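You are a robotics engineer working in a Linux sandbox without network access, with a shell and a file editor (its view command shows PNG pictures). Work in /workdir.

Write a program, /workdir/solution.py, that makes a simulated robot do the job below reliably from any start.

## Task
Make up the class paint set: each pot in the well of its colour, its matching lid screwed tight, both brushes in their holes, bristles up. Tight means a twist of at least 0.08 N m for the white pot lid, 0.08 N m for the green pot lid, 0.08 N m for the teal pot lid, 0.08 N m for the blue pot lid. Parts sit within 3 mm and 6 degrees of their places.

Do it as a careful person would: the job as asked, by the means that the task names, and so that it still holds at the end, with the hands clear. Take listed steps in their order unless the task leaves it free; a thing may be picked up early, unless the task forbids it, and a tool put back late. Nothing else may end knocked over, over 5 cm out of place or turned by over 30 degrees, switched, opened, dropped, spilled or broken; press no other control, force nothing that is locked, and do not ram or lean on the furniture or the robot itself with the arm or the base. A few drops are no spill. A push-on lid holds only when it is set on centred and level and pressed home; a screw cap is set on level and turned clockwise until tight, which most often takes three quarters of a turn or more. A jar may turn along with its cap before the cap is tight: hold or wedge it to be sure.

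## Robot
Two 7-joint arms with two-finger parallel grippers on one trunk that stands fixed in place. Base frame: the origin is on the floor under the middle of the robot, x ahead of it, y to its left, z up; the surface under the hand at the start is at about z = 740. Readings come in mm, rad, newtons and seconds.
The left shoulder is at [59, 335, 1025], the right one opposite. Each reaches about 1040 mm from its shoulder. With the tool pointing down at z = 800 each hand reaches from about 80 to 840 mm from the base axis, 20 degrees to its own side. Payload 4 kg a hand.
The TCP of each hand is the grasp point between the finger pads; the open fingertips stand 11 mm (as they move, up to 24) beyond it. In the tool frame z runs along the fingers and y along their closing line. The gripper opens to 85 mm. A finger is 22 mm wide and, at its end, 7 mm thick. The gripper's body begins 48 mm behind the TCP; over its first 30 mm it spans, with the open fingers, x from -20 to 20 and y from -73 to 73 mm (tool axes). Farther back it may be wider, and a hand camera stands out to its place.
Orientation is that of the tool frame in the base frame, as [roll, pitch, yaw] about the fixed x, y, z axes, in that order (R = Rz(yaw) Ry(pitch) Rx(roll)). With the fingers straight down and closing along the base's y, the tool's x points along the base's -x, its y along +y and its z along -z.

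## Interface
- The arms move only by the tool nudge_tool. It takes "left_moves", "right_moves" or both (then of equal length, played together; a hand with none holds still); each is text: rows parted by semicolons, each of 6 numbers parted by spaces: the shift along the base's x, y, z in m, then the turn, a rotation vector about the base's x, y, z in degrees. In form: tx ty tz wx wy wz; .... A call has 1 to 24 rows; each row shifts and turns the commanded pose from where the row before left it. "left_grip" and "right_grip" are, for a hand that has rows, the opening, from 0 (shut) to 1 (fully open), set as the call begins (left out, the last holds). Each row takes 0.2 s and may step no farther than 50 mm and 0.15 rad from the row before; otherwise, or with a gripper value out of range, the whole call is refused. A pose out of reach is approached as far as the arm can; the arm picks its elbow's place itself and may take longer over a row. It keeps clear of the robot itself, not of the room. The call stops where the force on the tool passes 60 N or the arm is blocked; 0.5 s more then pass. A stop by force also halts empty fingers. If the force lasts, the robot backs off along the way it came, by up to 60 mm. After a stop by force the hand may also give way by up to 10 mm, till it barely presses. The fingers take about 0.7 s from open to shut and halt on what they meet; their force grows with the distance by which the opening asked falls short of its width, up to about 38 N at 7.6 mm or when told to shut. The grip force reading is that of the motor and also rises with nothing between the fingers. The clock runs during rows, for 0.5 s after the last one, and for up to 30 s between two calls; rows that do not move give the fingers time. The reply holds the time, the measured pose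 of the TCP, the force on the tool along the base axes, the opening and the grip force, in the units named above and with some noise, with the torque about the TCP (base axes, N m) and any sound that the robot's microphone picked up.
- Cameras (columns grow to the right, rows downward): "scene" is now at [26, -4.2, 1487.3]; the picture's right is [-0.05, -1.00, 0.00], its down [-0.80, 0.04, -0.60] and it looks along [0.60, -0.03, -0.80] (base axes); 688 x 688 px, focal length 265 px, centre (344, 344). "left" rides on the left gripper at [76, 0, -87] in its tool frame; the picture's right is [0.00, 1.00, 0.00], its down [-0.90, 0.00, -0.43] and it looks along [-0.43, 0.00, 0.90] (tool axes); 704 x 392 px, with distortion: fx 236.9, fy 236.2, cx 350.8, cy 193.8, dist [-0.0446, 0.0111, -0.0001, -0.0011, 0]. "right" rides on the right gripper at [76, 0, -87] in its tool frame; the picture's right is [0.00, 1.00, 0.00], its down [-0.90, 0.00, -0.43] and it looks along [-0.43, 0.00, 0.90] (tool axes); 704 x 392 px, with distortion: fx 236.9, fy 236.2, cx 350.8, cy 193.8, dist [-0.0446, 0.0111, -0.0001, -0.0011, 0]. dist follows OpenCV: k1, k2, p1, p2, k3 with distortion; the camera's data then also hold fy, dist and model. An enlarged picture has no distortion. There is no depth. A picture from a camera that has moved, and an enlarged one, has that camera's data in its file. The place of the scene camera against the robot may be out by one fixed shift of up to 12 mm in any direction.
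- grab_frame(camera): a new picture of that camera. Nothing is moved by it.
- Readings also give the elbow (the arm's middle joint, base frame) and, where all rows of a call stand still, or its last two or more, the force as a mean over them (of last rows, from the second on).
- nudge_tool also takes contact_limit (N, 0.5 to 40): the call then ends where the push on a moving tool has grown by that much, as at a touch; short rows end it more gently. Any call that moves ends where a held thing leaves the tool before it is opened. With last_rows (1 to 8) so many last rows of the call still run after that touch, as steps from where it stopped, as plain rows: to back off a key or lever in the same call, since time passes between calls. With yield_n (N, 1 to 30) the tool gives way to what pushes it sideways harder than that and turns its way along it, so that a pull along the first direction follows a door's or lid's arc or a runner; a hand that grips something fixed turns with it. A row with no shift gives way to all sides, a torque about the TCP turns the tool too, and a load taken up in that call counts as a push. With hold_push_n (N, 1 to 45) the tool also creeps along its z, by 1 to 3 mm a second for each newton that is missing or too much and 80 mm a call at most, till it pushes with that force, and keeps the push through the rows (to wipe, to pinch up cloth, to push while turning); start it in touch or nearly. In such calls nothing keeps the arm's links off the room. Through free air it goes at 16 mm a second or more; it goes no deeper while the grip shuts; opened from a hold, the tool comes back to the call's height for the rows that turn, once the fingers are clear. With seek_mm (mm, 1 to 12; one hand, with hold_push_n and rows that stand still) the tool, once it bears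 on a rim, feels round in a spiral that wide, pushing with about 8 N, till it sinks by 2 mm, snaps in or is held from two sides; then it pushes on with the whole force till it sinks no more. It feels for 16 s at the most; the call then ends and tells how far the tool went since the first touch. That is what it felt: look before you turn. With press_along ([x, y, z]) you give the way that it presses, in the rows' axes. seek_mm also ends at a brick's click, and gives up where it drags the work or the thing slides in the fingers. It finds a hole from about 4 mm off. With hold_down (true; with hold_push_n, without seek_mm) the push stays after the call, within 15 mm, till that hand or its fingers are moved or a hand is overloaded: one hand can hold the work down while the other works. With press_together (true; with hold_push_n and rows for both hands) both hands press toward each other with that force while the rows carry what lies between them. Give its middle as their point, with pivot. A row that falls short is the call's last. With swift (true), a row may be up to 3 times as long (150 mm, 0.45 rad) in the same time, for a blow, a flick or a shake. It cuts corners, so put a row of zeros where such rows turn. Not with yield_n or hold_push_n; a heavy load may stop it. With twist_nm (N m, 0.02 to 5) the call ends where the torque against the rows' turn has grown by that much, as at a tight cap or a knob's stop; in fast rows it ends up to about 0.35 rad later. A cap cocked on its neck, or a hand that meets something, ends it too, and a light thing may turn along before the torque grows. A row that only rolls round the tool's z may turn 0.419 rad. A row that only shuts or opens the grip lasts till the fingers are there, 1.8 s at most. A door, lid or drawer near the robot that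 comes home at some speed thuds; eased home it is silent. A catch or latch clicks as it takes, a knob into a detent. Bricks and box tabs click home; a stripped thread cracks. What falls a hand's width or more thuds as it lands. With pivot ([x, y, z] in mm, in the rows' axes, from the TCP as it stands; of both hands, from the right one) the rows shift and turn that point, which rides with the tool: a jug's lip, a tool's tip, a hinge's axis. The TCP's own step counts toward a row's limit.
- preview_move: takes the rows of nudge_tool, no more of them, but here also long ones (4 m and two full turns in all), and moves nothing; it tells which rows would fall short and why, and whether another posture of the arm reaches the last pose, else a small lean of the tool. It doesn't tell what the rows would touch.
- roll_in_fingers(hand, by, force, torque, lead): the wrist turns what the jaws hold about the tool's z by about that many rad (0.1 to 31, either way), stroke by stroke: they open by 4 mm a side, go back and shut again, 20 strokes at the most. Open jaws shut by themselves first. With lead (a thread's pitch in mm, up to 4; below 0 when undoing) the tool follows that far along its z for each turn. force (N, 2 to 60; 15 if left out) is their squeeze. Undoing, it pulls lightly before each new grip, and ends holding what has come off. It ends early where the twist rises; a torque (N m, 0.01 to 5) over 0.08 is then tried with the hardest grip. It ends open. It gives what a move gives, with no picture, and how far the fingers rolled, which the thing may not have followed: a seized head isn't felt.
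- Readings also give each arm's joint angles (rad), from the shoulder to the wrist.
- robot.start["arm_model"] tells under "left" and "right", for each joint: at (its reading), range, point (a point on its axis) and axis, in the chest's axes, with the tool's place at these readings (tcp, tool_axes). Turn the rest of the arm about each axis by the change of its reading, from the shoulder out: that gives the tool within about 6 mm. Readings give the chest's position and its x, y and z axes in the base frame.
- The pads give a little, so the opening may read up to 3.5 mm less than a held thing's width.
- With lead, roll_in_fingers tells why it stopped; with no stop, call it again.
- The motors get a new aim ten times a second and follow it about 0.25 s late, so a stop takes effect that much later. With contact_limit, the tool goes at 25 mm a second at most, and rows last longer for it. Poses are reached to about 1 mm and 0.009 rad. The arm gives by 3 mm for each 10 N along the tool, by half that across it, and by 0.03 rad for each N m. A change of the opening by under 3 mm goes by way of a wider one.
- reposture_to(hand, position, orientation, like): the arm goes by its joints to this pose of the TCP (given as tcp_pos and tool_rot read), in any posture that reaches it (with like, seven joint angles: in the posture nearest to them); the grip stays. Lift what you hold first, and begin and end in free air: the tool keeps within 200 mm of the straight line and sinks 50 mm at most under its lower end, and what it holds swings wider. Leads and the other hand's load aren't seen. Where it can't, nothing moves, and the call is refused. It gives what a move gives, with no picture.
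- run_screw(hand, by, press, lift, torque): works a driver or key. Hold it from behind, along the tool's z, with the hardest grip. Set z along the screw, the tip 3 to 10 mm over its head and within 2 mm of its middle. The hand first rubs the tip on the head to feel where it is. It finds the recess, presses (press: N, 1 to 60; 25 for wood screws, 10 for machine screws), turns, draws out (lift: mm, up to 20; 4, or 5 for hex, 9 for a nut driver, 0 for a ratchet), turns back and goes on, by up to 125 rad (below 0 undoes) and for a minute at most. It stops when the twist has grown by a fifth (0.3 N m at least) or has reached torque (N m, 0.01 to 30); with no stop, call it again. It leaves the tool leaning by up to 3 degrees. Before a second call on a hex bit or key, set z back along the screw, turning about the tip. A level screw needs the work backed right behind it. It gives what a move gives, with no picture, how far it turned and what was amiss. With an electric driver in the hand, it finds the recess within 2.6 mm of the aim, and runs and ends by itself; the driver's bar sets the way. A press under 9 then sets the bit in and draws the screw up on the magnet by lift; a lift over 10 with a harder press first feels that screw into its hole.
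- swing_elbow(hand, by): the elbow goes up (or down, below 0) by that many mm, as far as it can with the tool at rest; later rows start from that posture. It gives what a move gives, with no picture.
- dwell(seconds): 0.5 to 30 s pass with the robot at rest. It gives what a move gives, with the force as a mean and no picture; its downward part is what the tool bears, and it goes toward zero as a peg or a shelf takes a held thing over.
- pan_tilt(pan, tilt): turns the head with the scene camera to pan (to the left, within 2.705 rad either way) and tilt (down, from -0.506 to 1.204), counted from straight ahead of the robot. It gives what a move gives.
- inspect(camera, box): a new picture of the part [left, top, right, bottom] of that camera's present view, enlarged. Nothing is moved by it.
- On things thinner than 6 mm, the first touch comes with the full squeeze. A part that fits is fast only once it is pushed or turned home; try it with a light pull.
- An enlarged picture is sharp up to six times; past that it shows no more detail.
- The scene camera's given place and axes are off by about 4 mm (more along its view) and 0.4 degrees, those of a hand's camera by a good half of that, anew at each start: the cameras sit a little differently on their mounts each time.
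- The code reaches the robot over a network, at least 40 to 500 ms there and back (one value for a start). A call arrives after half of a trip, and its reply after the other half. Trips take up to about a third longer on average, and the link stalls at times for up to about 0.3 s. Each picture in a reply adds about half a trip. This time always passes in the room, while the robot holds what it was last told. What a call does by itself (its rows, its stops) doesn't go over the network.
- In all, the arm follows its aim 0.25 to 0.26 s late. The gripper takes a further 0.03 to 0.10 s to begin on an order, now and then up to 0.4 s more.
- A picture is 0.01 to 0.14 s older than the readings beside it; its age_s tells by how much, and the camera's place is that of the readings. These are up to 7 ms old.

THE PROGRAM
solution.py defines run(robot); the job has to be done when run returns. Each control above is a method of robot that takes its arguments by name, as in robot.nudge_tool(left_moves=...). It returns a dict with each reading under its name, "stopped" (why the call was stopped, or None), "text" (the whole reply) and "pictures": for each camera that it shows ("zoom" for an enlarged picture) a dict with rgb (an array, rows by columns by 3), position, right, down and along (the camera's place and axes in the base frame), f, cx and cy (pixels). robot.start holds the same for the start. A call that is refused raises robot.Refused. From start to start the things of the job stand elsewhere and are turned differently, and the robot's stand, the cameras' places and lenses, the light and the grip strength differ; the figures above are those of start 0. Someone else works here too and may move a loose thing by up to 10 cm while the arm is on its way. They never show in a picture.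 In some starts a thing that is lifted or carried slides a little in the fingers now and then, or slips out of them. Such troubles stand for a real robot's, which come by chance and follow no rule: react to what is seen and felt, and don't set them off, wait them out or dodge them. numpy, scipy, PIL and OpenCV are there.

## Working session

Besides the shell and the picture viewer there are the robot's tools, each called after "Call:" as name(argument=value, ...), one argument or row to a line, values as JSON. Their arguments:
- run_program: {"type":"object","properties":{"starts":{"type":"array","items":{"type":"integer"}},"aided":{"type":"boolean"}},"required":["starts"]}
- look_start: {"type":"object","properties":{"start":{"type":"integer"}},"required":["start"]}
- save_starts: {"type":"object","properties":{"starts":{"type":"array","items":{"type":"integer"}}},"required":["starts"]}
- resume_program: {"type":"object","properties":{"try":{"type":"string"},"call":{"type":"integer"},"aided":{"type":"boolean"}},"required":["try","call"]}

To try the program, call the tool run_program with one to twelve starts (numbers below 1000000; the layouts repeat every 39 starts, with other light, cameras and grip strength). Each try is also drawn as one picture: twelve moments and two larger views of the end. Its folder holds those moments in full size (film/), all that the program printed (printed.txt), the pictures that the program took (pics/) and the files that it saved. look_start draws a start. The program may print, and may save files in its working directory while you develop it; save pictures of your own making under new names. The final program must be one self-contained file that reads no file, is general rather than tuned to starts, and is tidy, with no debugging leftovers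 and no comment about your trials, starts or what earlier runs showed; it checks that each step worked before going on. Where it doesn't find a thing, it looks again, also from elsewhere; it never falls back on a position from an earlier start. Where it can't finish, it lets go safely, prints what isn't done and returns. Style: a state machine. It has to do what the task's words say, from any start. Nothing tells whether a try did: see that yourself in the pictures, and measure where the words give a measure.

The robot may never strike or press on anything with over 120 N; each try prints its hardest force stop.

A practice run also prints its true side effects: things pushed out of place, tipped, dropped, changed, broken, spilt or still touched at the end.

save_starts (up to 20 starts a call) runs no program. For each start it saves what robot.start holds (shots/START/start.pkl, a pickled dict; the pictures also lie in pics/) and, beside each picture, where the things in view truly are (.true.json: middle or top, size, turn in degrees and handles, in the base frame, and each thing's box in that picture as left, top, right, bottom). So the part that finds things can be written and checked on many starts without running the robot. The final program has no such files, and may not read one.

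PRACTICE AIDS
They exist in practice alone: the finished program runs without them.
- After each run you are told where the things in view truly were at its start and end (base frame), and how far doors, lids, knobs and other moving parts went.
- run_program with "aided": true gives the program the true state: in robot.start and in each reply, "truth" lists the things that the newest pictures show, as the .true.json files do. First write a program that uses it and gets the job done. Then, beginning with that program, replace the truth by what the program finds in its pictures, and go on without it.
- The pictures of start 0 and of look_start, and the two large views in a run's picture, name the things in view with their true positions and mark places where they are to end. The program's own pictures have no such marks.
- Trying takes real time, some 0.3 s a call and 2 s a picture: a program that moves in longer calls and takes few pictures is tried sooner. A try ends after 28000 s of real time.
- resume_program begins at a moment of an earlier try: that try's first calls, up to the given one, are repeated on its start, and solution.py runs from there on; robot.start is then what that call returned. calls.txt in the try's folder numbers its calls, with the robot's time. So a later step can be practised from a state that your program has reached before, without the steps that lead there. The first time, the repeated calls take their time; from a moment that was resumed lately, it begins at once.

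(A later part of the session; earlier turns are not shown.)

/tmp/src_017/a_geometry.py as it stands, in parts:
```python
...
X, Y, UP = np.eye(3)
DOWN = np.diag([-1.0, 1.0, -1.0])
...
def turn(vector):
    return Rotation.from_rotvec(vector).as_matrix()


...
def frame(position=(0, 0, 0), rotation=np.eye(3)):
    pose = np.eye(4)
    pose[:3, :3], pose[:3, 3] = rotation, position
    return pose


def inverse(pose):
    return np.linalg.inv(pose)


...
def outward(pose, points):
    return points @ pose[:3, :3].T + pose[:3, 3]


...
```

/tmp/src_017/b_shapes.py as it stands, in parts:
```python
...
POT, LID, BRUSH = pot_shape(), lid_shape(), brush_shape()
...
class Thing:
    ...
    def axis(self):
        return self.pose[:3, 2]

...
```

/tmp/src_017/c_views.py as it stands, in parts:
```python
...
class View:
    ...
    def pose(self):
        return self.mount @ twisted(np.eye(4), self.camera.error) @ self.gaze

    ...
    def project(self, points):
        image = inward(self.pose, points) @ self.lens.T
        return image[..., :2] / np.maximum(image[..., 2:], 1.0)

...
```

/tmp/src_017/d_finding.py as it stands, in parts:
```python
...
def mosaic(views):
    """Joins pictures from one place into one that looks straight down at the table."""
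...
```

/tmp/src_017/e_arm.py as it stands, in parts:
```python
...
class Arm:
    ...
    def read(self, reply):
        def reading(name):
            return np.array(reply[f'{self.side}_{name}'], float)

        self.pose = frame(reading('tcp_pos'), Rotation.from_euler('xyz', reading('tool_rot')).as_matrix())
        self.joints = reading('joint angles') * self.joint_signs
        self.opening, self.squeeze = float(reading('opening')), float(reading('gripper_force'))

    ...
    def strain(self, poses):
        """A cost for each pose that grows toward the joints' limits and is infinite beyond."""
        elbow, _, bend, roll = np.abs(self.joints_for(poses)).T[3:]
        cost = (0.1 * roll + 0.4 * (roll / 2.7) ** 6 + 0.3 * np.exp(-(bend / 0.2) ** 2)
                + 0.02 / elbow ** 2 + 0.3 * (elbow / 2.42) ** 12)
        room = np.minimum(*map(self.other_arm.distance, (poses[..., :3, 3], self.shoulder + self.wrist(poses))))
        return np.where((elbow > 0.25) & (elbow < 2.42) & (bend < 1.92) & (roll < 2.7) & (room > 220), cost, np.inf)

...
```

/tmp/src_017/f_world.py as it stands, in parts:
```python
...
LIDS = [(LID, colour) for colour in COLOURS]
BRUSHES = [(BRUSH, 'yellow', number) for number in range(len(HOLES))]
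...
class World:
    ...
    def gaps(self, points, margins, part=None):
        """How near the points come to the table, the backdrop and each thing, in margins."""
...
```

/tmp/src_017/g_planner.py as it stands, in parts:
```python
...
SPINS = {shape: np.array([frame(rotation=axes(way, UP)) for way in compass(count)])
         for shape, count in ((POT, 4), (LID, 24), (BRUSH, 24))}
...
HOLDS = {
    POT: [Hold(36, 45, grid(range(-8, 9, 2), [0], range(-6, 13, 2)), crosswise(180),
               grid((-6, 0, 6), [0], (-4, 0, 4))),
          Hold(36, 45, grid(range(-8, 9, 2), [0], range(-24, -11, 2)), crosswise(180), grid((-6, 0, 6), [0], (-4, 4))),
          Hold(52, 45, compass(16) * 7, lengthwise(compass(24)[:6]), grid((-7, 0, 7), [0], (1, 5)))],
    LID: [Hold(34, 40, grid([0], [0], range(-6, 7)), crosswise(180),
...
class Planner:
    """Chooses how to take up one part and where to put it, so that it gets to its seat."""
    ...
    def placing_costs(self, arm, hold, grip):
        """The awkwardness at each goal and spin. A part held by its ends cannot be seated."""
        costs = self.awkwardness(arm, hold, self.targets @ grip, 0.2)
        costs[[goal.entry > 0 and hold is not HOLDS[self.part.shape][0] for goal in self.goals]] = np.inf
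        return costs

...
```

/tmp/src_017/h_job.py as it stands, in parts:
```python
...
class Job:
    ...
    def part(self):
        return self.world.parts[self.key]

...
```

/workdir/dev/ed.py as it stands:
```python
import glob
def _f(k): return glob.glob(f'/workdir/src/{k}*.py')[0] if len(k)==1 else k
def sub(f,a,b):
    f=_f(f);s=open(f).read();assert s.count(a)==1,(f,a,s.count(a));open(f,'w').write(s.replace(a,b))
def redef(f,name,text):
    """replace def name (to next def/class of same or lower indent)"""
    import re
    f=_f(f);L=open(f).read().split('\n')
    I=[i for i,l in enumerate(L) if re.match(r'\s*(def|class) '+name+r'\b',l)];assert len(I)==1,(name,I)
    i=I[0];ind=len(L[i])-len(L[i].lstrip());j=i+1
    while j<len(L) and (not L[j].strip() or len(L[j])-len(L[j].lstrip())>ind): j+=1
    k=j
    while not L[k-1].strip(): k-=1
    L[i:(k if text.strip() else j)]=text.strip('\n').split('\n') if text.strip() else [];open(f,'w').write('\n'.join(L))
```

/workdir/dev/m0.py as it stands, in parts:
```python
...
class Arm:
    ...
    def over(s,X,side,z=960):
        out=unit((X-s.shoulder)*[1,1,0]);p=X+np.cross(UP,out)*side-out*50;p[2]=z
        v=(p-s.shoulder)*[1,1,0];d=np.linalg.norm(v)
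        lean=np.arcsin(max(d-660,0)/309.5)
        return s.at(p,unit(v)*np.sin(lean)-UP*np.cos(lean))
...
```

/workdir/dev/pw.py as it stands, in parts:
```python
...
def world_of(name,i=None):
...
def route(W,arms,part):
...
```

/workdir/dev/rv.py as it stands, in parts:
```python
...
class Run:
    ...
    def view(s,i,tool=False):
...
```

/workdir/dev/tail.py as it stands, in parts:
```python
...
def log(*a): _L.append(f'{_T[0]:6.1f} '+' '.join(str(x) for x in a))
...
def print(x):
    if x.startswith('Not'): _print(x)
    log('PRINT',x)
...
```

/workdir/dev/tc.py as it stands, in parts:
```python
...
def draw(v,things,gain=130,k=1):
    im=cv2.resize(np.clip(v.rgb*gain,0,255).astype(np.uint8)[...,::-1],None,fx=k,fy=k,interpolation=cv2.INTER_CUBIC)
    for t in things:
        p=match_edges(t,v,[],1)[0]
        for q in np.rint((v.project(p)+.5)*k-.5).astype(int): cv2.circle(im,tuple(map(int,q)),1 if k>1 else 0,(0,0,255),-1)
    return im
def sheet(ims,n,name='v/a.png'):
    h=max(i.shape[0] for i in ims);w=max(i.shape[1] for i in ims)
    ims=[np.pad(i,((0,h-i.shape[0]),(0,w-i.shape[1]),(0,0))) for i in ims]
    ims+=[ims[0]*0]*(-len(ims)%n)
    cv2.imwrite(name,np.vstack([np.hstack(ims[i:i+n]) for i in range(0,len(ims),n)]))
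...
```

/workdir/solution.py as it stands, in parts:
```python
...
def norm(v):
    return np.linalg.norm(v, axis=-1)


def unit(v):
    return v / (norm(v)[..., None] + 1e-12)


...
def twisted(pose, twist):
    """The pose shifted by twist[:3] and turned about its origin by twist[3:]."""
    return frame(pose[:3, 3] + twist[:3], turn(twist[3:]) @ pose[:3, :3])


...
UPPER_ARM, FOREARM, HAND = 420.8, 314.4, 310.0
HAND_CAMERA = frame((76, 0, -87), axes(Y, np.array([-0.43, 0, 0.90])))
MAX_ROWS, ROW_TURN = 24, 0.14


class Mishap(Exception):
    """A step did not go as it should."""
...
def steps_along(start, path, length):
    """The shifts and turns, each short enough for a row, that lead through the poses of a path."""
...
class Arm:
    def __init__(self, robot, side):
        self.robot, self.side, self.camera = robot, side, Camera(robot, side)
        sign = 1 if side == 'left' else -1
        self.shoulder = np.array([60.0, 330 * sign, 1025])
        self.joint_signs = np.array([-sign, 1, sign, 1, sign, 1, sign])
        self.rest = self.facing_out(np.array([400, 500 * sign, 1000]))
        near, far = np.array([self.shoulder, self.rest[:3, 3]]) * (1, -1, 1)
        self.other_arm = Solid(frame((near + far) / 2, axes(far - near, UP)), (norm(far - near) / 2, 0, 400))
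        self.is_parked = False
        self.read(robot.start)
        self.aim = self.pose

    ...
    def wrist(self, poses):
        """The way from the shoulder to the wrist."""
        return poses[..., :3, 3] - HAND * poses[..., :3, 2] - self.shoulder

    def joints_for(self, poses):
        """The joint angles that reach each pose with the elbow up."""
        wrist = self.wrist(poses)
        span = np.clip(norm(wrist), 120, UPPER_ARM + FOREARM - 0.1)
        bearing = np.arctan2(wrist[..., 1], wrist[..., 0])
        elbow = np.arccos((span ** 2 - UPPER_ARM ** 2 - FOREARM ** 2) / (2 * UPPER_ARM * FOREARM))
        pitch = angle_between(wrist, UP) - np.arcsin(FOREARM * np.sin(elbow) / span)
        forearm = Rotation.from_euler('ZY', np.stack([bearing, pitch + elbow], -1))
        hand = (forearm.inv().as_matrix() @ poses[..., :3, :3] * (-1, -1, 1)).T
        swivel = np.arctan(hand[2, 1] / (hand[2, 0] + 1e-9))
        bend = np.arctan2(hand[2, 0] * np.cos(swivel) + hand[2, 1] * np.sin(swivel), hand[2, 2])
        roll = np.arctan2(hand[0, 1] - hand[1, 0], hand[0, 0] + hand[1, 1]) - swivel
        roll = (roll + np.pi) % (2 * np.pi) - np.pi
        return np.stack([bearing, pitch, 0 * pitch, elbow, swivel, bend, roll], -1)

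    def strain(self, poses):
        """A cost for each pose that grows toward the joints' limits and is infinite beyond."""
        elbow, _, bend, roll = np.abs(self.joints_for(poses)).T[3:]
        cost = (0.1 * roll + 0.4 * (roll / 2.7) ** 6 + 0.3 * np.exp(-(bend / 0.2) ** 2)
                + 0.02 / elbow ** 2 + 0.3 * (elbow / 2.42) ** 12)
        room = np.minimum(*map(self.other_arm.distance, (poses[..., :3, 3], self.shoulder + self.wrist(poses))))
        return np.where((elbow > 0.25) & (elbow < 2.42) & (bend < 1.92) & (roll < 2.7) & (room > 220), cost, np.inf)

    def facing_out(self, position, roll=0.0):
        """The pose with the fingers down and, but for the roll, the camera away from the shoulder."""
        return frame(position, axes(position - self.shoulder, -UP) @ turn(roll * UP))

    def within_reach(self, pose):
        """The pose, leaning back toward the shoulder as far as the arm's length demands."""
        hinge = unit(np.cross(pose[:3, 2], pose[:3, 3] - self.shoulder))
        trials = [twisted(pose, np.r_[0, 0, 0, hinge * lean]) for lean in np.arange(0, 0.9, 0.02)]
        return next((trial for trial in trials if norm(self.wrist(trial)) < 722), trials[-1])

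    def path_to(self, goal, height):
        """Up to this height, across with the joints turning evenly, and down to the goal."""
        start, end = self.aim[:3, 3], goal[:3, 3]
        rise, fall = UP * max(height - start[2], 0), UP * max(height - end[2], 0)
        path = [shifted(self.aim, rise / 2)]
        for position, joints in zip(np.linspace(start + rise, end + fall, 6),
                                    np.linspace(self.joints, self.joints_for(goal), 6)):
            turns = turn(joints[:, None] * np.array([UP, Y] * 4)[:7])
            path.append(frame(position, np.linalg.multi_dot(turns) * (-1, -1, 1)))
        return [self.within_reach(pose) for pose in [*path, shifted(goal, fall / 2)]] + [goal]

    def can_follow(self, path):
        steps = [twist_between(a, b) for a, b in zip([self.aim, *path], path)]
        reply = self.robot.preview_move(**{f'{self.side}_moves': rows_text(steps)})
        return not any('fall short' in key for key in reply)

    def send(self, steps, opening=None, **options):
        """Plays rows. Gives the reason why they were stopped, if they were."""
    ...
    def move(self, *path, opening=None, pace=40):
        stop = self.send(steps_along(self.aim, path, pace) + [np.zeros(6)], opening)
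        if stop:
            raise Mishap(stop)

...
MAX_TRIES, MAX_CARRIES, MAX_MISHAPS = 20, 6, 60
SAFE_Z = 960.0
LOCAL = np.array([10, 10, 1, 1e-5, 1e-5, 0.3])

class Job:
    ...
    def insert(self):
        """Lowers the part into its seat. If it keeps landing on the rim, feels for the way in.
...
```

```bash
cd /workdir && cat > st.sh <<'E'
#!/bin/bash
# st.sh run t0 t1 : states and measurements only
awk -v a=$2 -v b=$3 '$1>=a && $1<=b' /workdir/runs/$1/log.txt | grep -E "STATE (meas|put|ins|scr|ab|sea|rel)|measured|PRINT|found|missing|in hand|approach|holder seen|slab" | sed -E 's/ +/ /g; s/\[ /[/g; s/ \]/]/g; s/STATE //; s/fix.*tool/tool/; s/([0-9]\.[0-9])[0-9]/\1/g' | cut -c1-120
E
chmod +x st.sh; n=$(grep -n -m1 "cannot get there" runs/017_start53/log.txt | cut -d: -f1); sed -n "$((n-8)),$((n+14))p" runs/017_start53/log.txt | sed -E "s/ +/ /g; s/nudge //; s/'//g; s/F \[.*Mz [-0-9.]*//" | cut -c1-260
```

```text
 351.6 in hand [ 0. 0.2 0.2 -0. -0.8 0. ]
 360.1 #193 l [516.5 -26.9 880.9]  op 36.3 41.7 q [-1.8 -1.5 -1.3 2.1 1. -1.7 0.3] 
 362.5 #194 l [536.1 -6.4 831.4]  op 36.3 41.7 q [-1.7 -1.7 -1.1 1.8 1.3 -1.6 0.4] 
 362.5 STATE insert teal pot pic 60
 362.5 in hand SLID [-3.5 0. 3.2 -0.2 -2.5 -0.1]
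 362.5 STATE carry teal pot pic 62
 362.5 in hand [-0. 0. 0.1 -0. -0.1 -0. ]
 362.5 PREVIEW left hand would fall short row 7, 8, 9 (row 7: joint 3, 7 at its end (1 is at the shoulder); short by 4.0 mm and 0.908 rad; another posture of the arm reaches the last pose)
 362.5 PRINT carry, teal pot: the arm cannot get there
 362.5 STATE recover teal pot pic 64
 368.1 #200 l {left_grip: 0.0} [536.2 -6.4 831.6]  op 36.3 41.7 q [-1.7 -1.7 -1.1 1.8 1.3 -1.6 0.4] 
 368.1 STATE survey teal pot pic 64
 370.4 #201 l [ 536.8 -6.5 1003.4]  op 36.3 41.9 q [-1.8 -1.4 -0.9 1.6 1.5 -1.7 0.4] 
 370.4 PREVIEW left hand would fall short row 3, 4, 5, 6, 7, 8, 9 (row 3: joint 4 at its end (1 is at the shoulder); short by 20.0 mm and 0.175 rad; another posture of the arm reaches the last pose)
 370.4 REFUSED reposture_to it found no way there; nothing moved
 370.4 PRINT survey, teal pot: it found no way there; nothing moved
 370.4 STATE recover teal pot pic 64
 372.5 #204 l {left_grip: 0.0} [ 536.6 -6.7 1002.9]  op 36.3 42.1 q [-1.8 -1.4 -0.9 1.6 1.5 -1.7 0.4] 
 372.5 STATE survey teal pot pic 64
 372.5 PREVIEW left hand would fall short row 3, 4, 5, 6, 7, 8, 9 (row 3: joint 4 at its end (1 is at the shoulder); short by 19.0 mm and 0.175 rad; another posture of the arm reaches the last pose)
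 372.5 REFUSED reposture_to it found no way there; nothing moved
 372.5 PRINT survey, teal pot: it found no way there; nothing moved
 372.5 STATE recover teal pot pic 64
```

```bash
cd /workdir && t=$(grep -m1 "STATE measure white lid" runs/017_start50/log.txt | awk '{print int($1)}'); ./st.sh 017_start50 $t $((t+150)) | head -30; echo; t=$(grep -m1 "STATE measure blue lid" runs/017_start62/log.txt | awk '{print int($1)}'); ./st.sh 017_start62 $t $((t+180)) | head -36
```

```text
 507.4 measure white lid pic 88
 517.4 measured white lid [775.5 18.2 745.6] [0. -0.0 1.]
 526.2 approach tool z [0.3 -0.1 -0.9] w 34
 529.0 in hand [0.2 -0.2 -0.3 -0. -0.8 -0.]
 534.3 insert white lid pic 93
 534.3 in hand [0.2 -0.1 -0.4 -0. -0.8 -0.]
 534.3 holder seen [-0.4 0.2 -0.1 -0. -0. -0.] target [635.3 169.3 827.4] tool z [0.3 -0.0 -0.9]
 540.1 release white lid pic 96
 543.0 measure white lid pic 96
 549.3 measured white lid [636.1 168.5 805.0] [-0. -0.0 1.]
 549.3 screw white lid pic 98
 559.4 approach tool z [0. 0. -1.] w 34
 601.3 #362 l nudge {'twist_nm': 0.1} [635. 168.5 821.2] F [0.8 -0.3 -0.4] Mz -0.0 op 33.9 7.8 q [0.2 0.9 -0.2 1.2 0.2 1
 605.3 #364 l nudge {'twist_nm': 0.2} [635.4 169.3 821.1] F [0.5 -0.2 0.1] Mz 0.0 op 33.9 23.0 q [0.1 0.9 -0.3 1.2 0.2 1
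 614.6 measured white lid [636.2 168.9 800.4] [-0.0 -0.0 1.]
 622.1 measure blue lid pic 104
 630.8 measured blue lid [501.6 -208.0 745.9] [-0.0 0.0 1.]
 638.9 approach tool z [-0. 0. -1.] w 34
 641.7 in hand [-0.3 0.1 0.2 -0. 0.1 0.]
 646.6 insert blue lid pic 109
 646.6 in hand [0. 0.2 0.2 0. -0.2 0.]
 646.6 holder seen [0.2 -0. -0.3 0. 0. -0.] target [635.6 -29.3 825.8] tool z [0. 0. -1.]
 652.1 release blue lid pic 112
 655.1 measure blue lid pic 112

 820.9 measure blue lid pic 117
 831.4 measured blue lid [628.3 -409.2 746.0] [-0. 0. -1.]
 847.7 approach tool z [0.4 0.4 -0.7] w 34
 851.2 in hand [-0.1 0.2 0.1 0. 0.6 -0.]
 863.8 #430 r nudge [399.1 17.3 820.2] F [-0.2 -0.6 0.1] Mz -0.0 op 33.1 35.0 q [1.6 0.8 0.6 2.1 1.4 0.4 -2.8] right han
 863.8 PRINT carry, blue lid: right hand out of reach, approached as far as the arm can
 875.7 in hand [-0.1 -0.3 0.5 0. 0.6 0.]
 890.5 put_down blue lid pic 127
 890.5 in hand [-0. 0. 0.1 -0. 0.2 0.]
 896.4 release blue lid pic 129
 913.6 measure blue lid pic 132
 924.4 measured blue lid [405.3 280.8 755.7] [-0.0 1. 0.0]
 936.7 approach tool z [0.0 -0.6 -0.7] w 34
 940.3 in hand [-1.6 -0. 1.3 0.1 1.2 -0.2]
 950.3 insert blue lid pic 137
 950.3 in hand [-0.2 0. -0.1 0. 0.1 0.]
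 950.3 holder seen [0.8 -0.8 -1.6 0. 0. 0.8] target [649.9 -67.6 820.0] tool z [0.6 -0.3 -0.6]
 959.0 in hand [-0.2 -0. -0.1 0. 0.1 0.]
 959.0 holder seen [0. -0.4 -0.7 0. 0. 0.2] target [649.2 -67.1 820.9] tool z [0.6 -0.3 -0.6]
 984.2 release blue lid pic 143
 988.8 measure blue lid pic 143
 998.0 measured blue lid [654.8 -74.9 804.8] [0.0 -0. 1.]
```

```bash
cd /workdir && ./st.sh 017_start62 998 1130 | grep -v twist | head -24; echo; t=$(awk '$1>700' runs/017_start50/log.txt | grep -m1 "white pot" | awk '{print int($1)}'); ./st.sh 017_start50 $((t-12)) $((t+110)) | head -20; echo; grep -E " l (nudge|repos)" runs/017_start53/log.txt | awk '$1>325 && $1<362' | sed -E "s/ +/ /g; s/nudge //; s/'//g; s/F \[.*Mz [-0-9.]*//" | cut -c1-130
```

```text
 998.0 measured blue lid [654.8 -74.9 804.8] [0.0 -0. 1.]
1021.3 approach tool z [-0.0 0. -1.] w 34
1024.7 in hand [-0.1 0.1 -0. -0. 0.1 0.]
1030.0 insert blue lid pic 148
1030.0 in hand [-0.1 0.2 -0.1 -0. 0.3 -0.]
1030.0 PRINT insert, blue lid: the holder has moved
1042.8 slab moved wood holder [-3.2 -1.6 0. 0. -0. -1.6]
1042.8 missing blue pot
1042.8 in hand [-0.1 0.1 -0.1 -0. -0. 0.]
1056.1 put_down blue lid pic 156
1056.1 in hand SLID [-2.4 0.2 -3.6 -0.2 -4.4 -0.1]
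1056.1 in hand SLID [1.9 0. -2.6 -0.1 5.1 -0.]
1063.9 PRINT carry, blue lid: stopped in row 10 (right hand): the force on the tool passed its limit at 74 N (the readin
1074.5 missing blue pot
1074.5 in hand [-0.2 -0.1 -0.2 -0. -0.3 0.]
1087.6 put_down blue lid pic 165
1087.6 in hand [-0.1 0. -0.3 0. -0.1 0.]
1090.8 PRINT put_down, blue lid: stopped in row 2 (right hand): the force on the tool passed its limit at 70 N (the read
1101.2 missing blue pot
1101.2 in hand [-0.2 -0.1 -0.2 -0. -0.3 0.]
1114.5 put_down blue lid pic 172
1114.5 in hand [-0.2 0.1 -0.3 -0. -0. -0.]
1117.8 PRINT put_down, blue lid: stopped in row 2 (right hand): the force on the tool passed its limit at 78 N (the read
1128.2 missing blue pot

1318.8 measured yellow brush [409.7 -0.2 744.7] [1. 0.0 0.]
1318.8 PRINT pick, yellow brush: no grip clears the things round it
1327.2 found white pot [623.5 165.6 794.] [-0.0 0.0 -1.] [33.3 0.4 0.8]
1327.2 measure white pot pic 316
1337.3 measured white pot [636.2 172.6 788.9] [-0.0 -0.0 -1.]
1349.1 approach tool z [-0.0 -0.6 -0.7] w 36
1352.0 in hand SLID [3. -0.4 6.2 -0.3 4.4 0.2]
1352.0 abandon white pot pic 321
1389.6 found white pot [394.6 -99.7 758.] [-0.5 0.8 -0.0] [39.4 0.4 0.7]
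1389.6 missing white lid
1389.6 search white lid pic 324
1398.4 missing white lid
1402.4 found white lid [380.8 -81.1 757.8] [0.5 -0.5 0.6] [10.7 0.5 0.8]
1408.5 found white lid [526.2 -572.9 756.9] [0. 0.7 -0.6] [15.2 0.7 0.5]
1408.5 measure white pot pic 329
1417.4 measured white pot [393.4 -99.8 758.2] [-0.6 0.7 -0.1]

 341.6 #183 l [ 367.6 -116. 903.9]  op 45.0 0.1 q [-1.5 -0.7 -2.4 2.4 0.1 -0.8 -0.6] 
 343.5 #184 l [ 368.1 -117.6 790.2]  op 45.0 0.2 q [-1.6 -1.1 -2.5 2.3 -0.1 -1.1 -0.6] 
 345.5 #186 l {left_grip: 0.53} [ 368.2 -118.9 790.6]  op 45.0 0.2 q [-1.6 -1.1 -2.5 2.3 -0.1 -1.1 -0.6] 
 348.2 #187 l {contact_limit: 4} [ 397. -146.4 768.1]  op 45.0 0.2 q [-1.7 -1.2 -2.5 2.2 -0.1 -1. -0.6] 
 349.9 #188 l {left_grip: 0.0} [ 396.7 -146.2 768.5]  op 36.3 42.3 q [-1.7 -1.2 -2.5 2.2 -0.1 -1.1 -0.7] 
 351.6 #189 l [ 396.4 -145.5 792.7]  op 36.3 42.0 q [-1.7 -1.1 -2.5 2.2 -0. -1. -0.6] 
 360.1 #193 l [516.5 -26.9 880.9]  op 36.3 41.7 q [-1.8 -1.5 -1.3 2.1 1. -1.7 0.3] 
```

```bash
cd /workdir && grep -E " l (nudge|repos)|STATE (pi|me)" runs/017_start53/log.txt | awk '$1>290 && $1<342' | sed -E "s/ +/ /g; s/nudge //; s/'//g; s/F \[.*Mz [-0-9.]*//" | cut -c1-130 | tail -5; cat > /tmp/a.py <<'E'
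exec(open('dev/pw.py').read())
r=Run('017_start32');i=[k for k,p in enumerate(r.P) if p['key']=='white lid' and p['state']=='measure'][-1]
r,W,arms=world_of('017_start32',i+1);part=W.parts[LIDS[0]];print(part.centre,part.axis,W.backdrop.x[::25].round())
for a in range(0,180,45):
    p=frame(part.centre+21*UP,turn(UP*np.radians(a))@DOWN);h=HOLDS[LID][0];print(W.gaps(outward(p,h.sweep),h.margins,part),arms[1].strain(p[None]))
import re
# least |q2| and largest |q3| seen per run
for f in sorted(glob.glob('runs/01[567]_*/log.txt')):
    Q=np.array([m.split() for m in re.findall(r' q \[([^]]*)\]',open(f).read())],float)
    if Q[:,1].min()<.15 or abs(Q[:,2]).max()>1.2: print(f[5:-8],Q[:,1].min(),abs(Q[:,2]).max(),end=' | ')
E
python /tmp/a.py
```

```text
 312.1 #167 l [400. 499.6 998.6]  op 45.0 0.1 q [-0.2 0.2 0.3 1.8 -0.1 1.2 0.1] 
 313.8 #168 l repos [ 399.6 500.3 1000.4]  op 45.0 0.1 q [-0.4 0.2 0. 1.8 -0. 1.2 0. ] 
 313.8 STATE measure teal pot pic 55
 324.8 STATE pick teal pot pic 57
 341.6 #183 l [ 367.6 -116. 903.9]  op 45.0 0.1 q [-1.5 -0.7 -2.4 2.4 0.1 -0.8 -0.6] 
[ 752.23 -421.17  746.5 ] [0. 0. 1.] [786. 786. 786. 768. 766. 766. 766. 766. 760. 758. 759. 760. 761. 762. 762. 763. 766. 770. 770. 768. 767. 768. 772. 786. 786. 786. 786. 786.]
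[ 3.08 -2.89 20.82 14.89] [inf]
[  3.08 -14.12  12.87  12.28] [0.4]
[  3.08 -18.7   12.41  16.08] [0.2]
[  3.08 -14.12  13.7   15.27] [0.12]
015_start2 0.2 1.4 | 015_start27 0.1 0.9 | 015_start29 0.1 1.2 | 015_start34 -0.3 2.5 | 015_start36 0.1 1.2 | 015_start5 -0.7 1.5 | 015_start7 0.1 0.9 | 016_start17 -0.2 2.5 | 016_start19 0.1 1.5 | 016_start23 0.2 1.4 | 016_start24 0.2 1.3 | 016_start8 0.1 1.2 | 016_start9 0.1 1.0 | 017_start26 0.2 1.7 | 017_start28 0.1 1.4 | 017_start38 0.1 0.8 | 017_start47 0.1 1.0 | 017_start51 0.1 1.1 | 017_start53 -1.7 2.5 | 017_start62 0.1 1.2 | 
```

```bash
cd /workdir && cat > /tmp/a.py <<'E'
exec(open('dev/pw.py').read())
r=Run('017_start32');i=[k for k,p in enumerate(r.P) if p['key']=='white lid' and p['state']=='measure'][-1]
r,W,arms=world_of('017_start32',i+1)
m=mosaic([r.view(k) for k in (i+1,i+2,i+3)]);im=draw(m,[])
for q in m.project(np.stack([W.backdrop.x,W.backdrop.y,0*W.backdrop.x+740],-1))[::3]: cv2.circle(im,tuple(map(int,q)),1,(0,0,255),-1)
a=cv2.imread(r.f[i]);sheet([im[60:510,800:1900],cv2.resize(a,None,fx=450/a.shape[0],fy=450/a.shape[0])[:,150:-150]],2)
print({t['name']:(t['centre'],t['size']) for p in r.P for t in p['truth'] if 'basket' in t['name'] or 'leaf' in t['name']})
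E
python /tmp/a.py; ./st.sh 017_start32 0 700 | grep "white lid" | grep -v "measure white" | head -12
```

```text
{'leaflet': ([861.0, -90.0, 873.0], [420.0, 193.0, 265.0]), 'cream shirt basket': ([863.0, 290.0, 770.0], [226.0, 186.0, 60.0]), 'grey shirt basket': ([863.0, -450.0, 770.0], [226.0, 186.0, 60.0])}
 71.2 found white lid [482.2 563.3 757.1] [-0.0 0.7 0.6] [19.7 0.6 0.6]
 332.1 missing white lid
 332.1 PRINT measure, white lid: it is not where it seemed to be
 338.6 found white lid [711.0 -344.2 756.9] [0.4 0.9 0.0] [17.9 0.7 0.4]
 346.7 measured white lid [700.5 -343.8 756.0] [0.7 -0.0 0.6]
 355.2 PRINT pick, white lid: it has moved
 368.2 found white lid [752.0 -421.2 746.5] [-0.0 0. 1.] [37.8 0.7 0.9]
```

View /workdir/v/a.png

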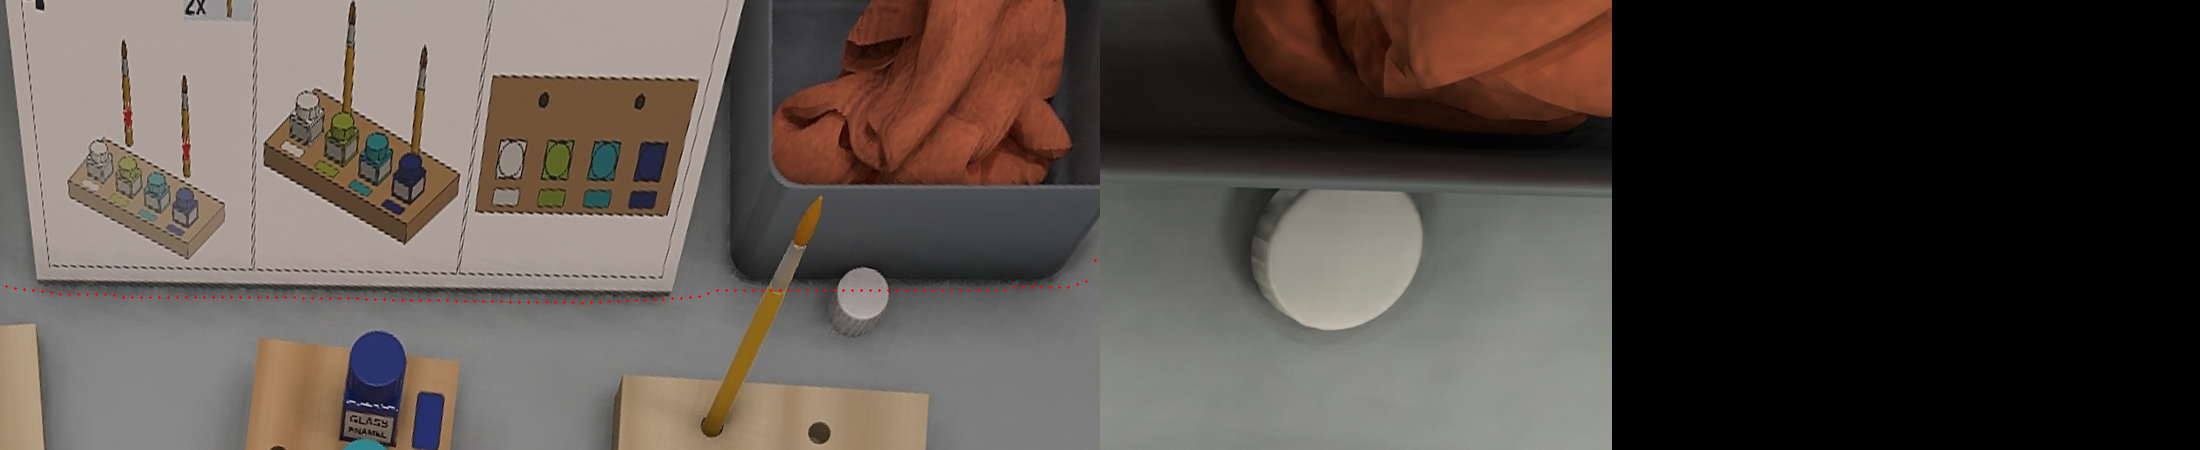

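```bash
cd /workdir && cat > /tmp/a.py <<'E'
exec(open('dev/pw.py').read())
r=Run('017_start32');i=[k for k,p in enumerate(r.P) if p['key']=='white lid' and p['state']=='measure'][-1]
r,W,arms=world_of('017_start32',i+1);part=W.parts[LIDS[0]];h=HOLDS[LID][0]
print([W.parts[k].centre for k in BRUSHES],route(W,arms,part))
for g,lo in list(zip(h.grips,h.looseness))[12:25:1]:
    P=part.pose@SPINS[LID]@g;k=np.argmax(-P[:,1,1]);p=P[k]
    if p[0,2]>0: print(p[:3,2],arms[1].strain(p[None]),max([(W.gaps(outward(p@o,h.sweep),h.margins,part)) for o,l in zip(h.offsets,lo) if l<9],key=min))
for nm in '017_start47','017_start50':
    r=Run(nm);t=float([l for l in open(f'runs/{nm}/log.txt') if 'no room to put' in l][0].split()[0]);i=[k for k,p in enumerate(r.P) if p['t']>t][0]
    r,W,arms=world_of(nm,i);g=r.P[i]['grip'];print(inverse(g)[:3,2],outward(inverse(g),18*UP))
    part=[W.parts[k] for k in BRUSHES if W.parts[k].axis[2]<.8][0];pl=Planner(W,arms,part,[]);print([pl.placing_costs(a,HOLDS[BRUSH][0],g).min(1)[:4] for a in arms])
E
python /tmp/a.py; t=$(grep -m1 "no room to put" runs/017_start47/log.txt | awk '{print int($1)}');  ./st.sh 017_start47 $((t-30)) $((t+10))
```

```text
[array([ 661.31, -320.69,  821.  ]), array([502.77, -22.89, 827.  ])] (False, ['NOGRIP'])
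[ 0.17  0.   -0.98] [0.04] [ 0.19 -5.9  16.51  8.62]
[ 0.34  0.   -0.94] [0.04] [-0.03 -1.03 14.43  5.95]
[ 0.5   0.   -0.87] [0.2] [ 1.31  0.27 12.28  5.42]
[ 0.64  0.   -0.77] [0.14] [0.65 1.26 8.27 5.08]
[ 0.77  0.   -0.64] [0.03] [2.49 0.56 4.62 5.06]
[ 0.87  0.   -0.5 ] [0.03] [2.42 2.53 0.18 5.13]
[-0.    0.01 -1.  ] [-0.23  0.1  16.87]
 730.7 measure yellow brush pic 140
 738.8 measured yellow brush [693.1 -266.8 821.7] [-0. -0.0 1.]
 747.6 approach tool z [0. 0.0 -1.] w 11.5
 750.6 in hand [-0.1 -0. -0.2 0.4 0. 0.]
 750.6 PRINT carry, yellow brush: there is no room to put it down
 759.3 in hand [-0.2 -0. -0.1 0.4 -0.1 0.]
 759.3 PRINT carry, yellow brush: there is no room to put it downTraceback (most recent call last):
  File "/tmp/a.py", line 11, in <module>
    part=[W.parts[k] for k in BRUSHES if W.parts[k].axis[2]<.8][0];pl=Planner(W,arms,part,[]);print([pl.placing_costs(a,HOLDS[BRUSH][0],g).min(1)[:4] for a in arms])
         ~~~~~~~~~~~~~~~~~~~~~~~~~~~~~~~~~~~~~~~~~~~~~~~~~~~~~~^^^
IndexError: list index out of range
```

```bash
cd /workdir && grep -n -m3 -B1 "370.4" runs/017_start53/calls.txt | cut -c1-120; cat src/a_*.py src/b_*.py src/c_*.py src/e_*.py > solution.py; cat >> solution.py <<'E'
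Camera=lambda *a:None
def run(robot):
    np.set_printoptions(precision=1,suppress=True)
    a=Arm(robot,'left');print(a.joints)
    def rp(p,like=True):
        try:
            a.read(robot.reposture_to(hand='left',position=p[:3,3].tolist(),orientation=Rotation.from_matrix(p[:3,:3]).as_euler('xyz').tolist(),**({'like':(a.joints_for(p)*a.joint_signs).tolist()} if like else {})));a.aim=a.pose;print('ok',a.joints);return True
        except robot.Refused as e: print(e)
    for k in range(2):
        try:
            r=robot.swing_elbow(hand='left',by=300);a.read(r);print('swung',a.joints,r['left_elbow'])
        except robot.Refused as e: print(e)
        if rp(a.rest): return
    for p in a.path_to(a.rest,1000)[::-1]:
        if rp(p): break
    rp(a.rest)
E
```

```text
200-200 368.1 s nudge_tool
201:201 370.4 s nudge_tool
```

Call:
resume_program(
  try="017_start53",
  call=201,
)

```text
start 53: the program ran to its end; ended at 381 s after 14 calls; force stops 0; side effects: set pot teal is still touched; picture: runs/018_start53/film.png
truly, at the start (base frame, mm): paint pot holder middle [578.0, -24.0, 754.0], turned 172.0 degrees; white enamel pot middle [478.0, 349.0, 772.0], turned 129.0 degrees; green enamel pot middle [685.0, 158.0, 766.0], turned 171.0 degrees; teal enamel pot middle [456.0, 311.0, 758.0], turned -126.0 degrees; blue enamel pot middle [564.0, 404.0, 778.0], turned 36.0 degrees; chubby yellow brush middle [657.0, -329.0, 821.0], turned -98.0 degrees; chubby yellow brush middle [666.0, -260.0, 821.0], turned -98.0 degrees; white pot lid middle [485.0, -418.0, 746.0], turned 90.0 degrees; green pot lid middle [623.0, -150.0, 746.0], turned 70.0 degrees; teal pot lid middle [517.0, -237.0, 764.0], turned 146.0 degrees; blue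 pot lid middle [613.0, 111.0, 746.0], turned -33.0 degrees; pot board middle [608.0, 305.0, 746.0], turned -90.0 degrees; lid board middle [582.0, -289.0, 749.0], turned -98.0 degrees
truly, at the end (base frame, mm): paint pot holder middle [578.0, -24.0, 754.0], turned 172.0 degrees; white enamel pot middle [678.0, -26.0, 778.0], turned 173.0 degrees; green enamel pot middle [613.0, -17.0, 778.0], turned 172.0 degrees; teal enamel pot middle [550.0, -9.0, 982.0], turned 83.0 degrees; blue enamel pot middle [482.0, 1.0, 778.0], turned -8.0 degrees; chubby yellow brush middle [657.0, -329.0, 821.0], turned -98.0 degrees; chubby yellow brush middle [666.0, -260.0, 821.0], turned -98.0 degrees; white pot lid middle [485.0, -418.0, 746.0], turned 90.0 degrees; green pot lid middle [623.0, -150.0, 746.0], turned 70.0 degrees; teal pot lid middle [517.0, -237.0, 764.0], turned 146.0 degrees; blue pot lid middle [613.0, 111.0, 746.0], turned -33.0 degrees; leaflet middle [868.0, 36.0, 873.0], turned -87.0 degrees; lid board middle [582.0, -289.0, 749.0], turned -98.0 degrees; pot board middle [608.0, 305.0, 746.0], turned -90.0 degrees
[ 1.8 -1.4 -0.9  1.6  1.5 -1.7  0.4]
swung [ 1.9 -0.5 -2.3  1.6  2.9 -0.7 -0.3] [110.3, 116.5, 1387.9]
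it found no way there; nothing moved
swung [ 1.9 -0.5 -2.4  1.6  3.  -0.7 -0.4] [119.2, 130.5, 1390.6]
it found no way there; nothing moved
it found no way there; nothing moved
it found no way there; nothing moved
it found no way there; nothing moved
it found no way there; nothing moved
it found no way there; nothing moved
it found no way there; nothing moved
it found no way there; nothing moved
it found no way there; nothing moved
it found no way there; nothing moved
it found no way there; nothing moved
```

```bash
cd /workdir && python - <<'E'
import sys;sys.path.insert(0,'dev')
from ed import *
sub('e',"np.array([400, 500 * sign, 1000])","np.array([480, 510 * sign, PARK_Z])")
sub('e',"MAX_ROWS, ROW_TURN = 24, 0.14\n","MAX_ROWS, ROW_TURN = 24, 0.14\nSAFE_Z, PARK_Z = 960.0, 1000.0\n")
sub('h',"SAFE_Z = 960.0\n","")
sub('e',"""    def joints_for(self, poses):""","""    def pose_for(self, joints):
        links = np.array(list(itertools.accumulate(turn(joints[:, None] * ([UP, Y] * 4)[:7]), np.matmul)))
        return frame(self.shoulder + (UPPER_ARM, FOREARM, HAND) @ links[1::2, :, 2], links[-1] * (-1, -1, 1))

    def joints_for(self, poses):""")
redef('e','strain','''
    def strain(self, poses):
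        """A cost for each pose that grows toward the joints' limits and is infinite beyond."""
        _, pitch, _, elbow, _, bend, roll = self.joints_for(poses).T
        cost = (0.1 * abs(roll) + 0.4 * (roll / 2.7) ** 6 + 0.02 / elbow ** 2 + 0.5 * (elbow / 2.42) ** 12
                + 0.3 * np.exp(-(bend / 0.2) ** 2) + np.exp(-(pitch / 0.2) ** 2))
        room = np.minimum(*map(self.other_arm.distance, (poses[..., :3, 3], self.shoulder + self.wrist(poses))))
        is_within = (pitch > 0.1) & (elbow > 0.25) & (elbow < 2.42) & (abs(bend) < 1.92) & (abs(roll) < 2.7)
        return np.where(is_within & (room > 220), cost, np.inf)
''')
redef('e','within_reach','''
    def within_reach(self, pose):
        """The pose, leaning so that the arm need neither stretch fully nor stand its upper half upright."""
        hinge = unit(np.cross(-UP, pose[:3, 3] - self.shoulder))
        trials = np.array([twisted(pose, np.r_[0, 0, 0, hinge * lean])
                           for lean in sorted(np.arange(-30, 46) / 50, key=abs)])
        shortfall = np.maximum(norm(self.wrist(trials)) - 722, 100 * (0.25 - self.joints_for(trials)[:, 1]))
        return trials[np.maximum(shortfall, 0).argmin()]
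''')
sub('e',"""            turns = turn(joints[:, None] * np.array([UP, Y] * 4)[:7])
            path.append(frame(position, np.linalg.multi_dot(turns) * (-1, -1, 1)))
""","""            path.append(frame(position, self.pose_for(joints)[:3, :3]))
""")
redef('e','park','''
    def reposture(self, pose, joints):
        """Goes by the joints to a pose, in the posture nearest to these angles. Tells whether it could."""
        with contextlib.suppress(self.robot.Refused):
            self.read(self.robot.reposture_to(
                hand=self.side, position=pose[:3, 3].tolist(), like=(joints * self.joint_signs).tolist(),
                orientation=Rotation.from_matrix(pose[:3, :3]).as_euler('xyz').tolist()))
            self.aim = self.pose
            return True
        return False

    def park(self):
        """Takes the arm out of the head camera's sight, and into its easiest posture."""
        if self.is_parked:
            return
        if self.pose[2, 3] < PARK_Z - 10:
            self.send(steps_along(self.aim, self.path_to(self.rest, PARK_Z)[:2], 40))
        path, easiest = self.path_to(self.rest, PARK_Z), self.joints_for(self.rest)
        if self.can_follow(path):
            self.move(*path)
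        if not self.reposture(self.rest, easiest):
            self.unwind(easiest)
        self.is_parked = True

    def unwind(self, joints):
        """Leaves a wound-up posture for this one in small steps, keeping the hand high."""
        with contextlib.suppress(self.robot.Refused):
            self.read(self.robot.swing_elbow(hand=self.side, by=300))
        for between in np.linspace(self.joints, joints, 7)[1:]:
            if self.pose_for(between)[2, 3] > SAFE_Z:
                self.reposture(self.pose_for(between), between)
        if not self.reposture(self.pose_for(joints), joints):
            raise Mishap('the arm is wound up')
''')
E
cat src/a_*.py src/b_*.py src/c_*.py src/e_*.py > solution.py; cat >> solution.py <<'E'
Camera=lambda *a:None
def run(robot):
    np.set_printoptions(precision=1,suppress=True)
    a=Arm(robot,'left');f=a.reposture
    def g(*k):
        r=f(*k);print(r,a.joints,a.pose[:3,3]);return r
    a.reposture=g;a.park()
E
```

```text
(no output)
```

Call:
resume_program(
  try="017_start53",
  call=201,
)

```text
start 53: the program crashed; ended at 383 s after 10 calls; force stops 0; side effects: set pot teal is still touched; picture: runs/019_start53/film.png
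truly, at the start (base frame, mm): paint pot holder middle [578.0, -24.0, 754.0], turned 172.0 degrees; white enamel pot middle [478.0, 349.0, 772.0], turned 129.0 degrees; green enamel pot middle [685.0, 158.0, 766.0], turned 171.0 degrees; teal enamel pot middle [456.0, 311.0, 758.0], turned -126.0 degrees; blue enamel pot middle [564.0, 404.0, 778.0], turned 36.0 degrees; chubby yellow brush middle [657.0, -329.0, 821.0], turned -98.0 degrees; chubby yellow brush middle [666.0, -260.0, 821.0], turned -98.0 degrees; white pot lid middle [485.0, -418.0, 746.0], turned 90.0 degrees; green pot lid middle [623.0, -150.0, 746.0], turned 70.0 degrees; teal pot lid middle [517.0, -237.0, 764.0], turned 146.0 degrees; blue pot lid middle [613.0, 111.0, 746.0], turned -33.0 degrees; pot board middle [608.0, 305.0, 746.0], turned -90.0 degrees; lid board middle [582.0, -289.0, 749.0], turned -98.0 degrees
truly, at the end (base frame, mm): paint pot holder middle [578.0, -24.0, 754.0], turned 172.0 degrees; white enamel pot middle [678.0, -26.0, 778.0], turned 173.0 degrees; green enamel pot middle [613.0, -17.0, 778.0], turned 172.0 degrees; teal enamel pot middle [682.0, 126.0, 1435.0], turned 82.0 degrees; blue enamel pot middle [482.0, 1.0, 778.0], turned -8.0 degrees; chubby yellow brush middle [657.0, -329.0, 821.0], turned -98.0 degrees; chubby yellow brush middle [666.0, -260.0, 821.0], turned -98.0 degrees; white pot lid middle [485.0, -418.0, 746.0], turned 90.0 degrees; green pot lid middle [623.0, -150.0, 746.0], turned 70.0 degrees; teal pot lid middle [517.0, -237.0, 764.0], turned 146.0 degrees; blue pot lid middle [613.0, 111.0, 746.0], turned -33.0 degrees; lid board middle [582.0, -289.0, 749.0], turned -98.0 degrees
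False [ 1.8 -1.4 -0.9  1.6  1.5 -1.7  0.4] [ 536.7   -6.6 1003.3]
True [ 1.7 -0.4 -1.9  1.5  2.3 -0.4 -0.1] [ 621.3  -17.2 1230.5]
True [ 1.5 -0.2 -1.7  1.5  2.  -0.  -0.3] [ 657.4  129.7 1433.9]
False [ 1.5 -0.2 -1.7  1.5  2.  -0.  -0.3] [ 657.4  129.7 1433.9]
False [ 1.5 -0.2 -1.7  1.5  2.  -0.  -0.3] [ 657.4  129.7 1433.9]
False [ 1.5 -0.2 -1.7  1.5  2.  -0.  -0.3] [ 657.4  129.7 1433.9]
False [ 1.5 -0.2 -1.7  1.5  2.  -0.  -0.3] [ 657.4  129.7 1433.9]
False [ 1.5 -0.2 -1.7  1.5  2.  -0.  -0.3] [ 657.4  129.7 1433.9]
Traceback (most recent call last):
  File "solution.py", line 794, in run
    a.reposture=g;a.park()
                  ~~~~~~^^
  File "solution.py", line 768, in park
    self.unwind(easiest)
    ~~~~~~~~~~~^^^^^^^^^
  File "solution.py", line 779, in unwind
    raise Mishap('the arm is wound up')
<run_path>.Mishap: the arm is wound up
```

```bash
cd /workdir && python - <<'E'
import sys;sys.path.insert(0,'dev')
from ed import *
redef('e','unwind','''
    def unwind(self):
        """Holds the hand out with upper arm and wrist nearly straight, where they can flip over."""
        with contextlib.suppress(self.robot.Refused):
            self.read(self.robot.swing_elbow(hand=self.side, by=300))
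        joints = np.array([self.joints_for(self.pose)[0], 0.15, 0, 1.6, 0, 0.25, 0])
        for like in np.linspace(self.joints, joints, 3):
            self.reposture(self.pose_for(joints), like)
''')
sub('e',"""            self.unwind(easiest)
""","""            self.unwind()
            if not self.reposture(self.rest, easiest):
                raise Mishap('the arm is wound up')
""")
E
cat src/a_*.py src/b_*.py src/c_*.py src/e_*.py > solution.py; cat >> solution.py <<'E'
Camera=lambda *a:None
def run(robot):
    np.set_printoptions(precision=1,suppress=True)
    a=Arm(robot,'left');f=a.reposture
    def g(*k):
        r=f(*k);print(r,a.joints,a.pose[:3,3]);return r
    a.reposture=g
    for _ in range(3):
        with contextlib.suppress(Mishap): a.park()
E
```

```text
(no output)
```

Call:
resume_program(
  try="017_start53",
  call=201,
)

```text
start 53: the program ran to its end; ended at 384 s after 21 calls; force stops 0; side effects: set pot teal is still touched; picture: runs/020_start53/film.png
truly, at the start (base frame, mm): paint pot holder middle [578.0, -24.0, 754.0], turned 172.0 degrees; white enamel pot middle [478.0, 349.0, 772.0], turned 129.0 degrees; green enamel pot middle [685.0, 158.0, 766.0], turned 171.0 degrees; teal enamel pot middle [456.0, 311.0, 758.0], turned -126.0 degrees; blue enamel pot middle [564.0, 404.0, 778.0], turned 36.0 degrees; chubby yellow brush middle [657.0, -329.0, 821.0], turned -98.0 degrees; chubby yellow brush middle [666.0, -260.0, 821.0], turned -98.0 degrees; white pot lid middle [485.0, -418.0, 746.0], turned 90.0 degrees; green pot lid middle [623.0, -150.0, 746.0], turned 70.0 degrees; teal pot lid middle [517.0, -237.0, 764.0], turned 146.0 degrees; blue pot lid middle [613.0, 111.0, 746.0],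 turned -33.0 degrees; pot board middle [608.0, 305.0, 746.0], turned -90.0 degrees; lid board middle [582.0, -289.0, 749.0], turned -98.0 degrees
truly, at the end (base frame, mm): paint pot holder middle [578.0, -24.0, 754.0], turned 172.0 degrees; white enamel pot middle [678.0, -26.0, 778.0], turned 173.0 degrees; green enamel pot middle [613.0, -17.0, 778.0], turned 172.0 degrees; teal enamel pot middle [550.0, -9.0, 979.0], turned 82.0 degrees; blue enamel pot middle [482.0, 1.0, 778.0], turned -8.0 degrees; chubby yellow brush middle [657.0, -329.0, 821.0], turned -98.0 degrees; chubby yellow brush middle [666.0, -260.0, 821.0], turned -98.0 degrees; white pot lid middle [485.0, -418.0, 746.0], turned 90.0 degrees; green pot lid middle [623.0, -150.0, 746.0], turned 70.0 degrees; teal pot lid middle [517.0, -237.0, 764.0], turned 146.0 degrees; blue pot lid middle [613.0, 111.0, 746.0], turned -33.0 degrees; leaflet middle [868.0, 36.0, 873.0], turned -87.0 degrees; lid board middle [582.0, -289.0, 749.0], turned -98.0 degrees; pot board middle [608.0, 305.0, 746.0], turned -90.0 degrees
False [ 1.8 -1.4 -0.9  1.6  1.5 -1.7  0.4] [ 536.7   -6.6 1003.3]
False [ 1.9 -0.5 -2.3  1.6  2.9 -0.7 -0.3] [ 536.6   -6.8 1003. ]
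False [ 1.9 -0.5 -2.3  1.6  2.9 -0.7 -0.3] [ 536.6   -6.8 1003. ]
False [ 1.9 -0.5 -2.3  1.6  2.9 -0.7 -0.3] [ 536.6   -6.8 1003. ]
False [ 1.9 -0.5 -2.3  1.6  2.9 -0.7 -0.3] [ 536.6   -6.8 1003. ]
False [ 1.9 -0.5 -2.3  1.6  2.9 -0.7 -0.3] [ 536.6   -6.8 1003. ]
False [ 1.9 -0.5 -2.4  1.6  3.  -0.7 -0.4] [ 536.5   -6.7 1002.5]
False [ 1.9 -0.5 -2.4  1.6  3.  -0.7 -0.4] [ 536.5   -6.7 1002.5]
False [ 1.9 -0.5 -2.4  1.6  3.  -0.7 -0.4] [ 536.5   -6.7 1002.5]
False [ 1.9 -0.5 -2.4  1.6  3.  -0.7 -0.4] [ 536.5   -6.7 1002.5]
False [ 1.9 -0.5 -2.4  1.6  3.  -0.7 -0.4] [ 536.5   -6.7 1002.5]
False [ 1.9 -0.5 -2.4  1.6  3.  -0.7 -0.4] [ 536.6   -6.7 1002.4]
False [ 1.9 -0.5 -2.4  1.6  3.  -0.7 -0.4] [ 536.6   -6.7 1002.4]
False [ 1.9 -0.5 -2.4  1.6  3.  -0.7 -0.4] [ 536.6   -6.7 1002.4]
False [ 1.9 -0.5 -2.4  1.6  3.  -0.7 -0.4] [ 536.6   -6.7 1002.4]
```

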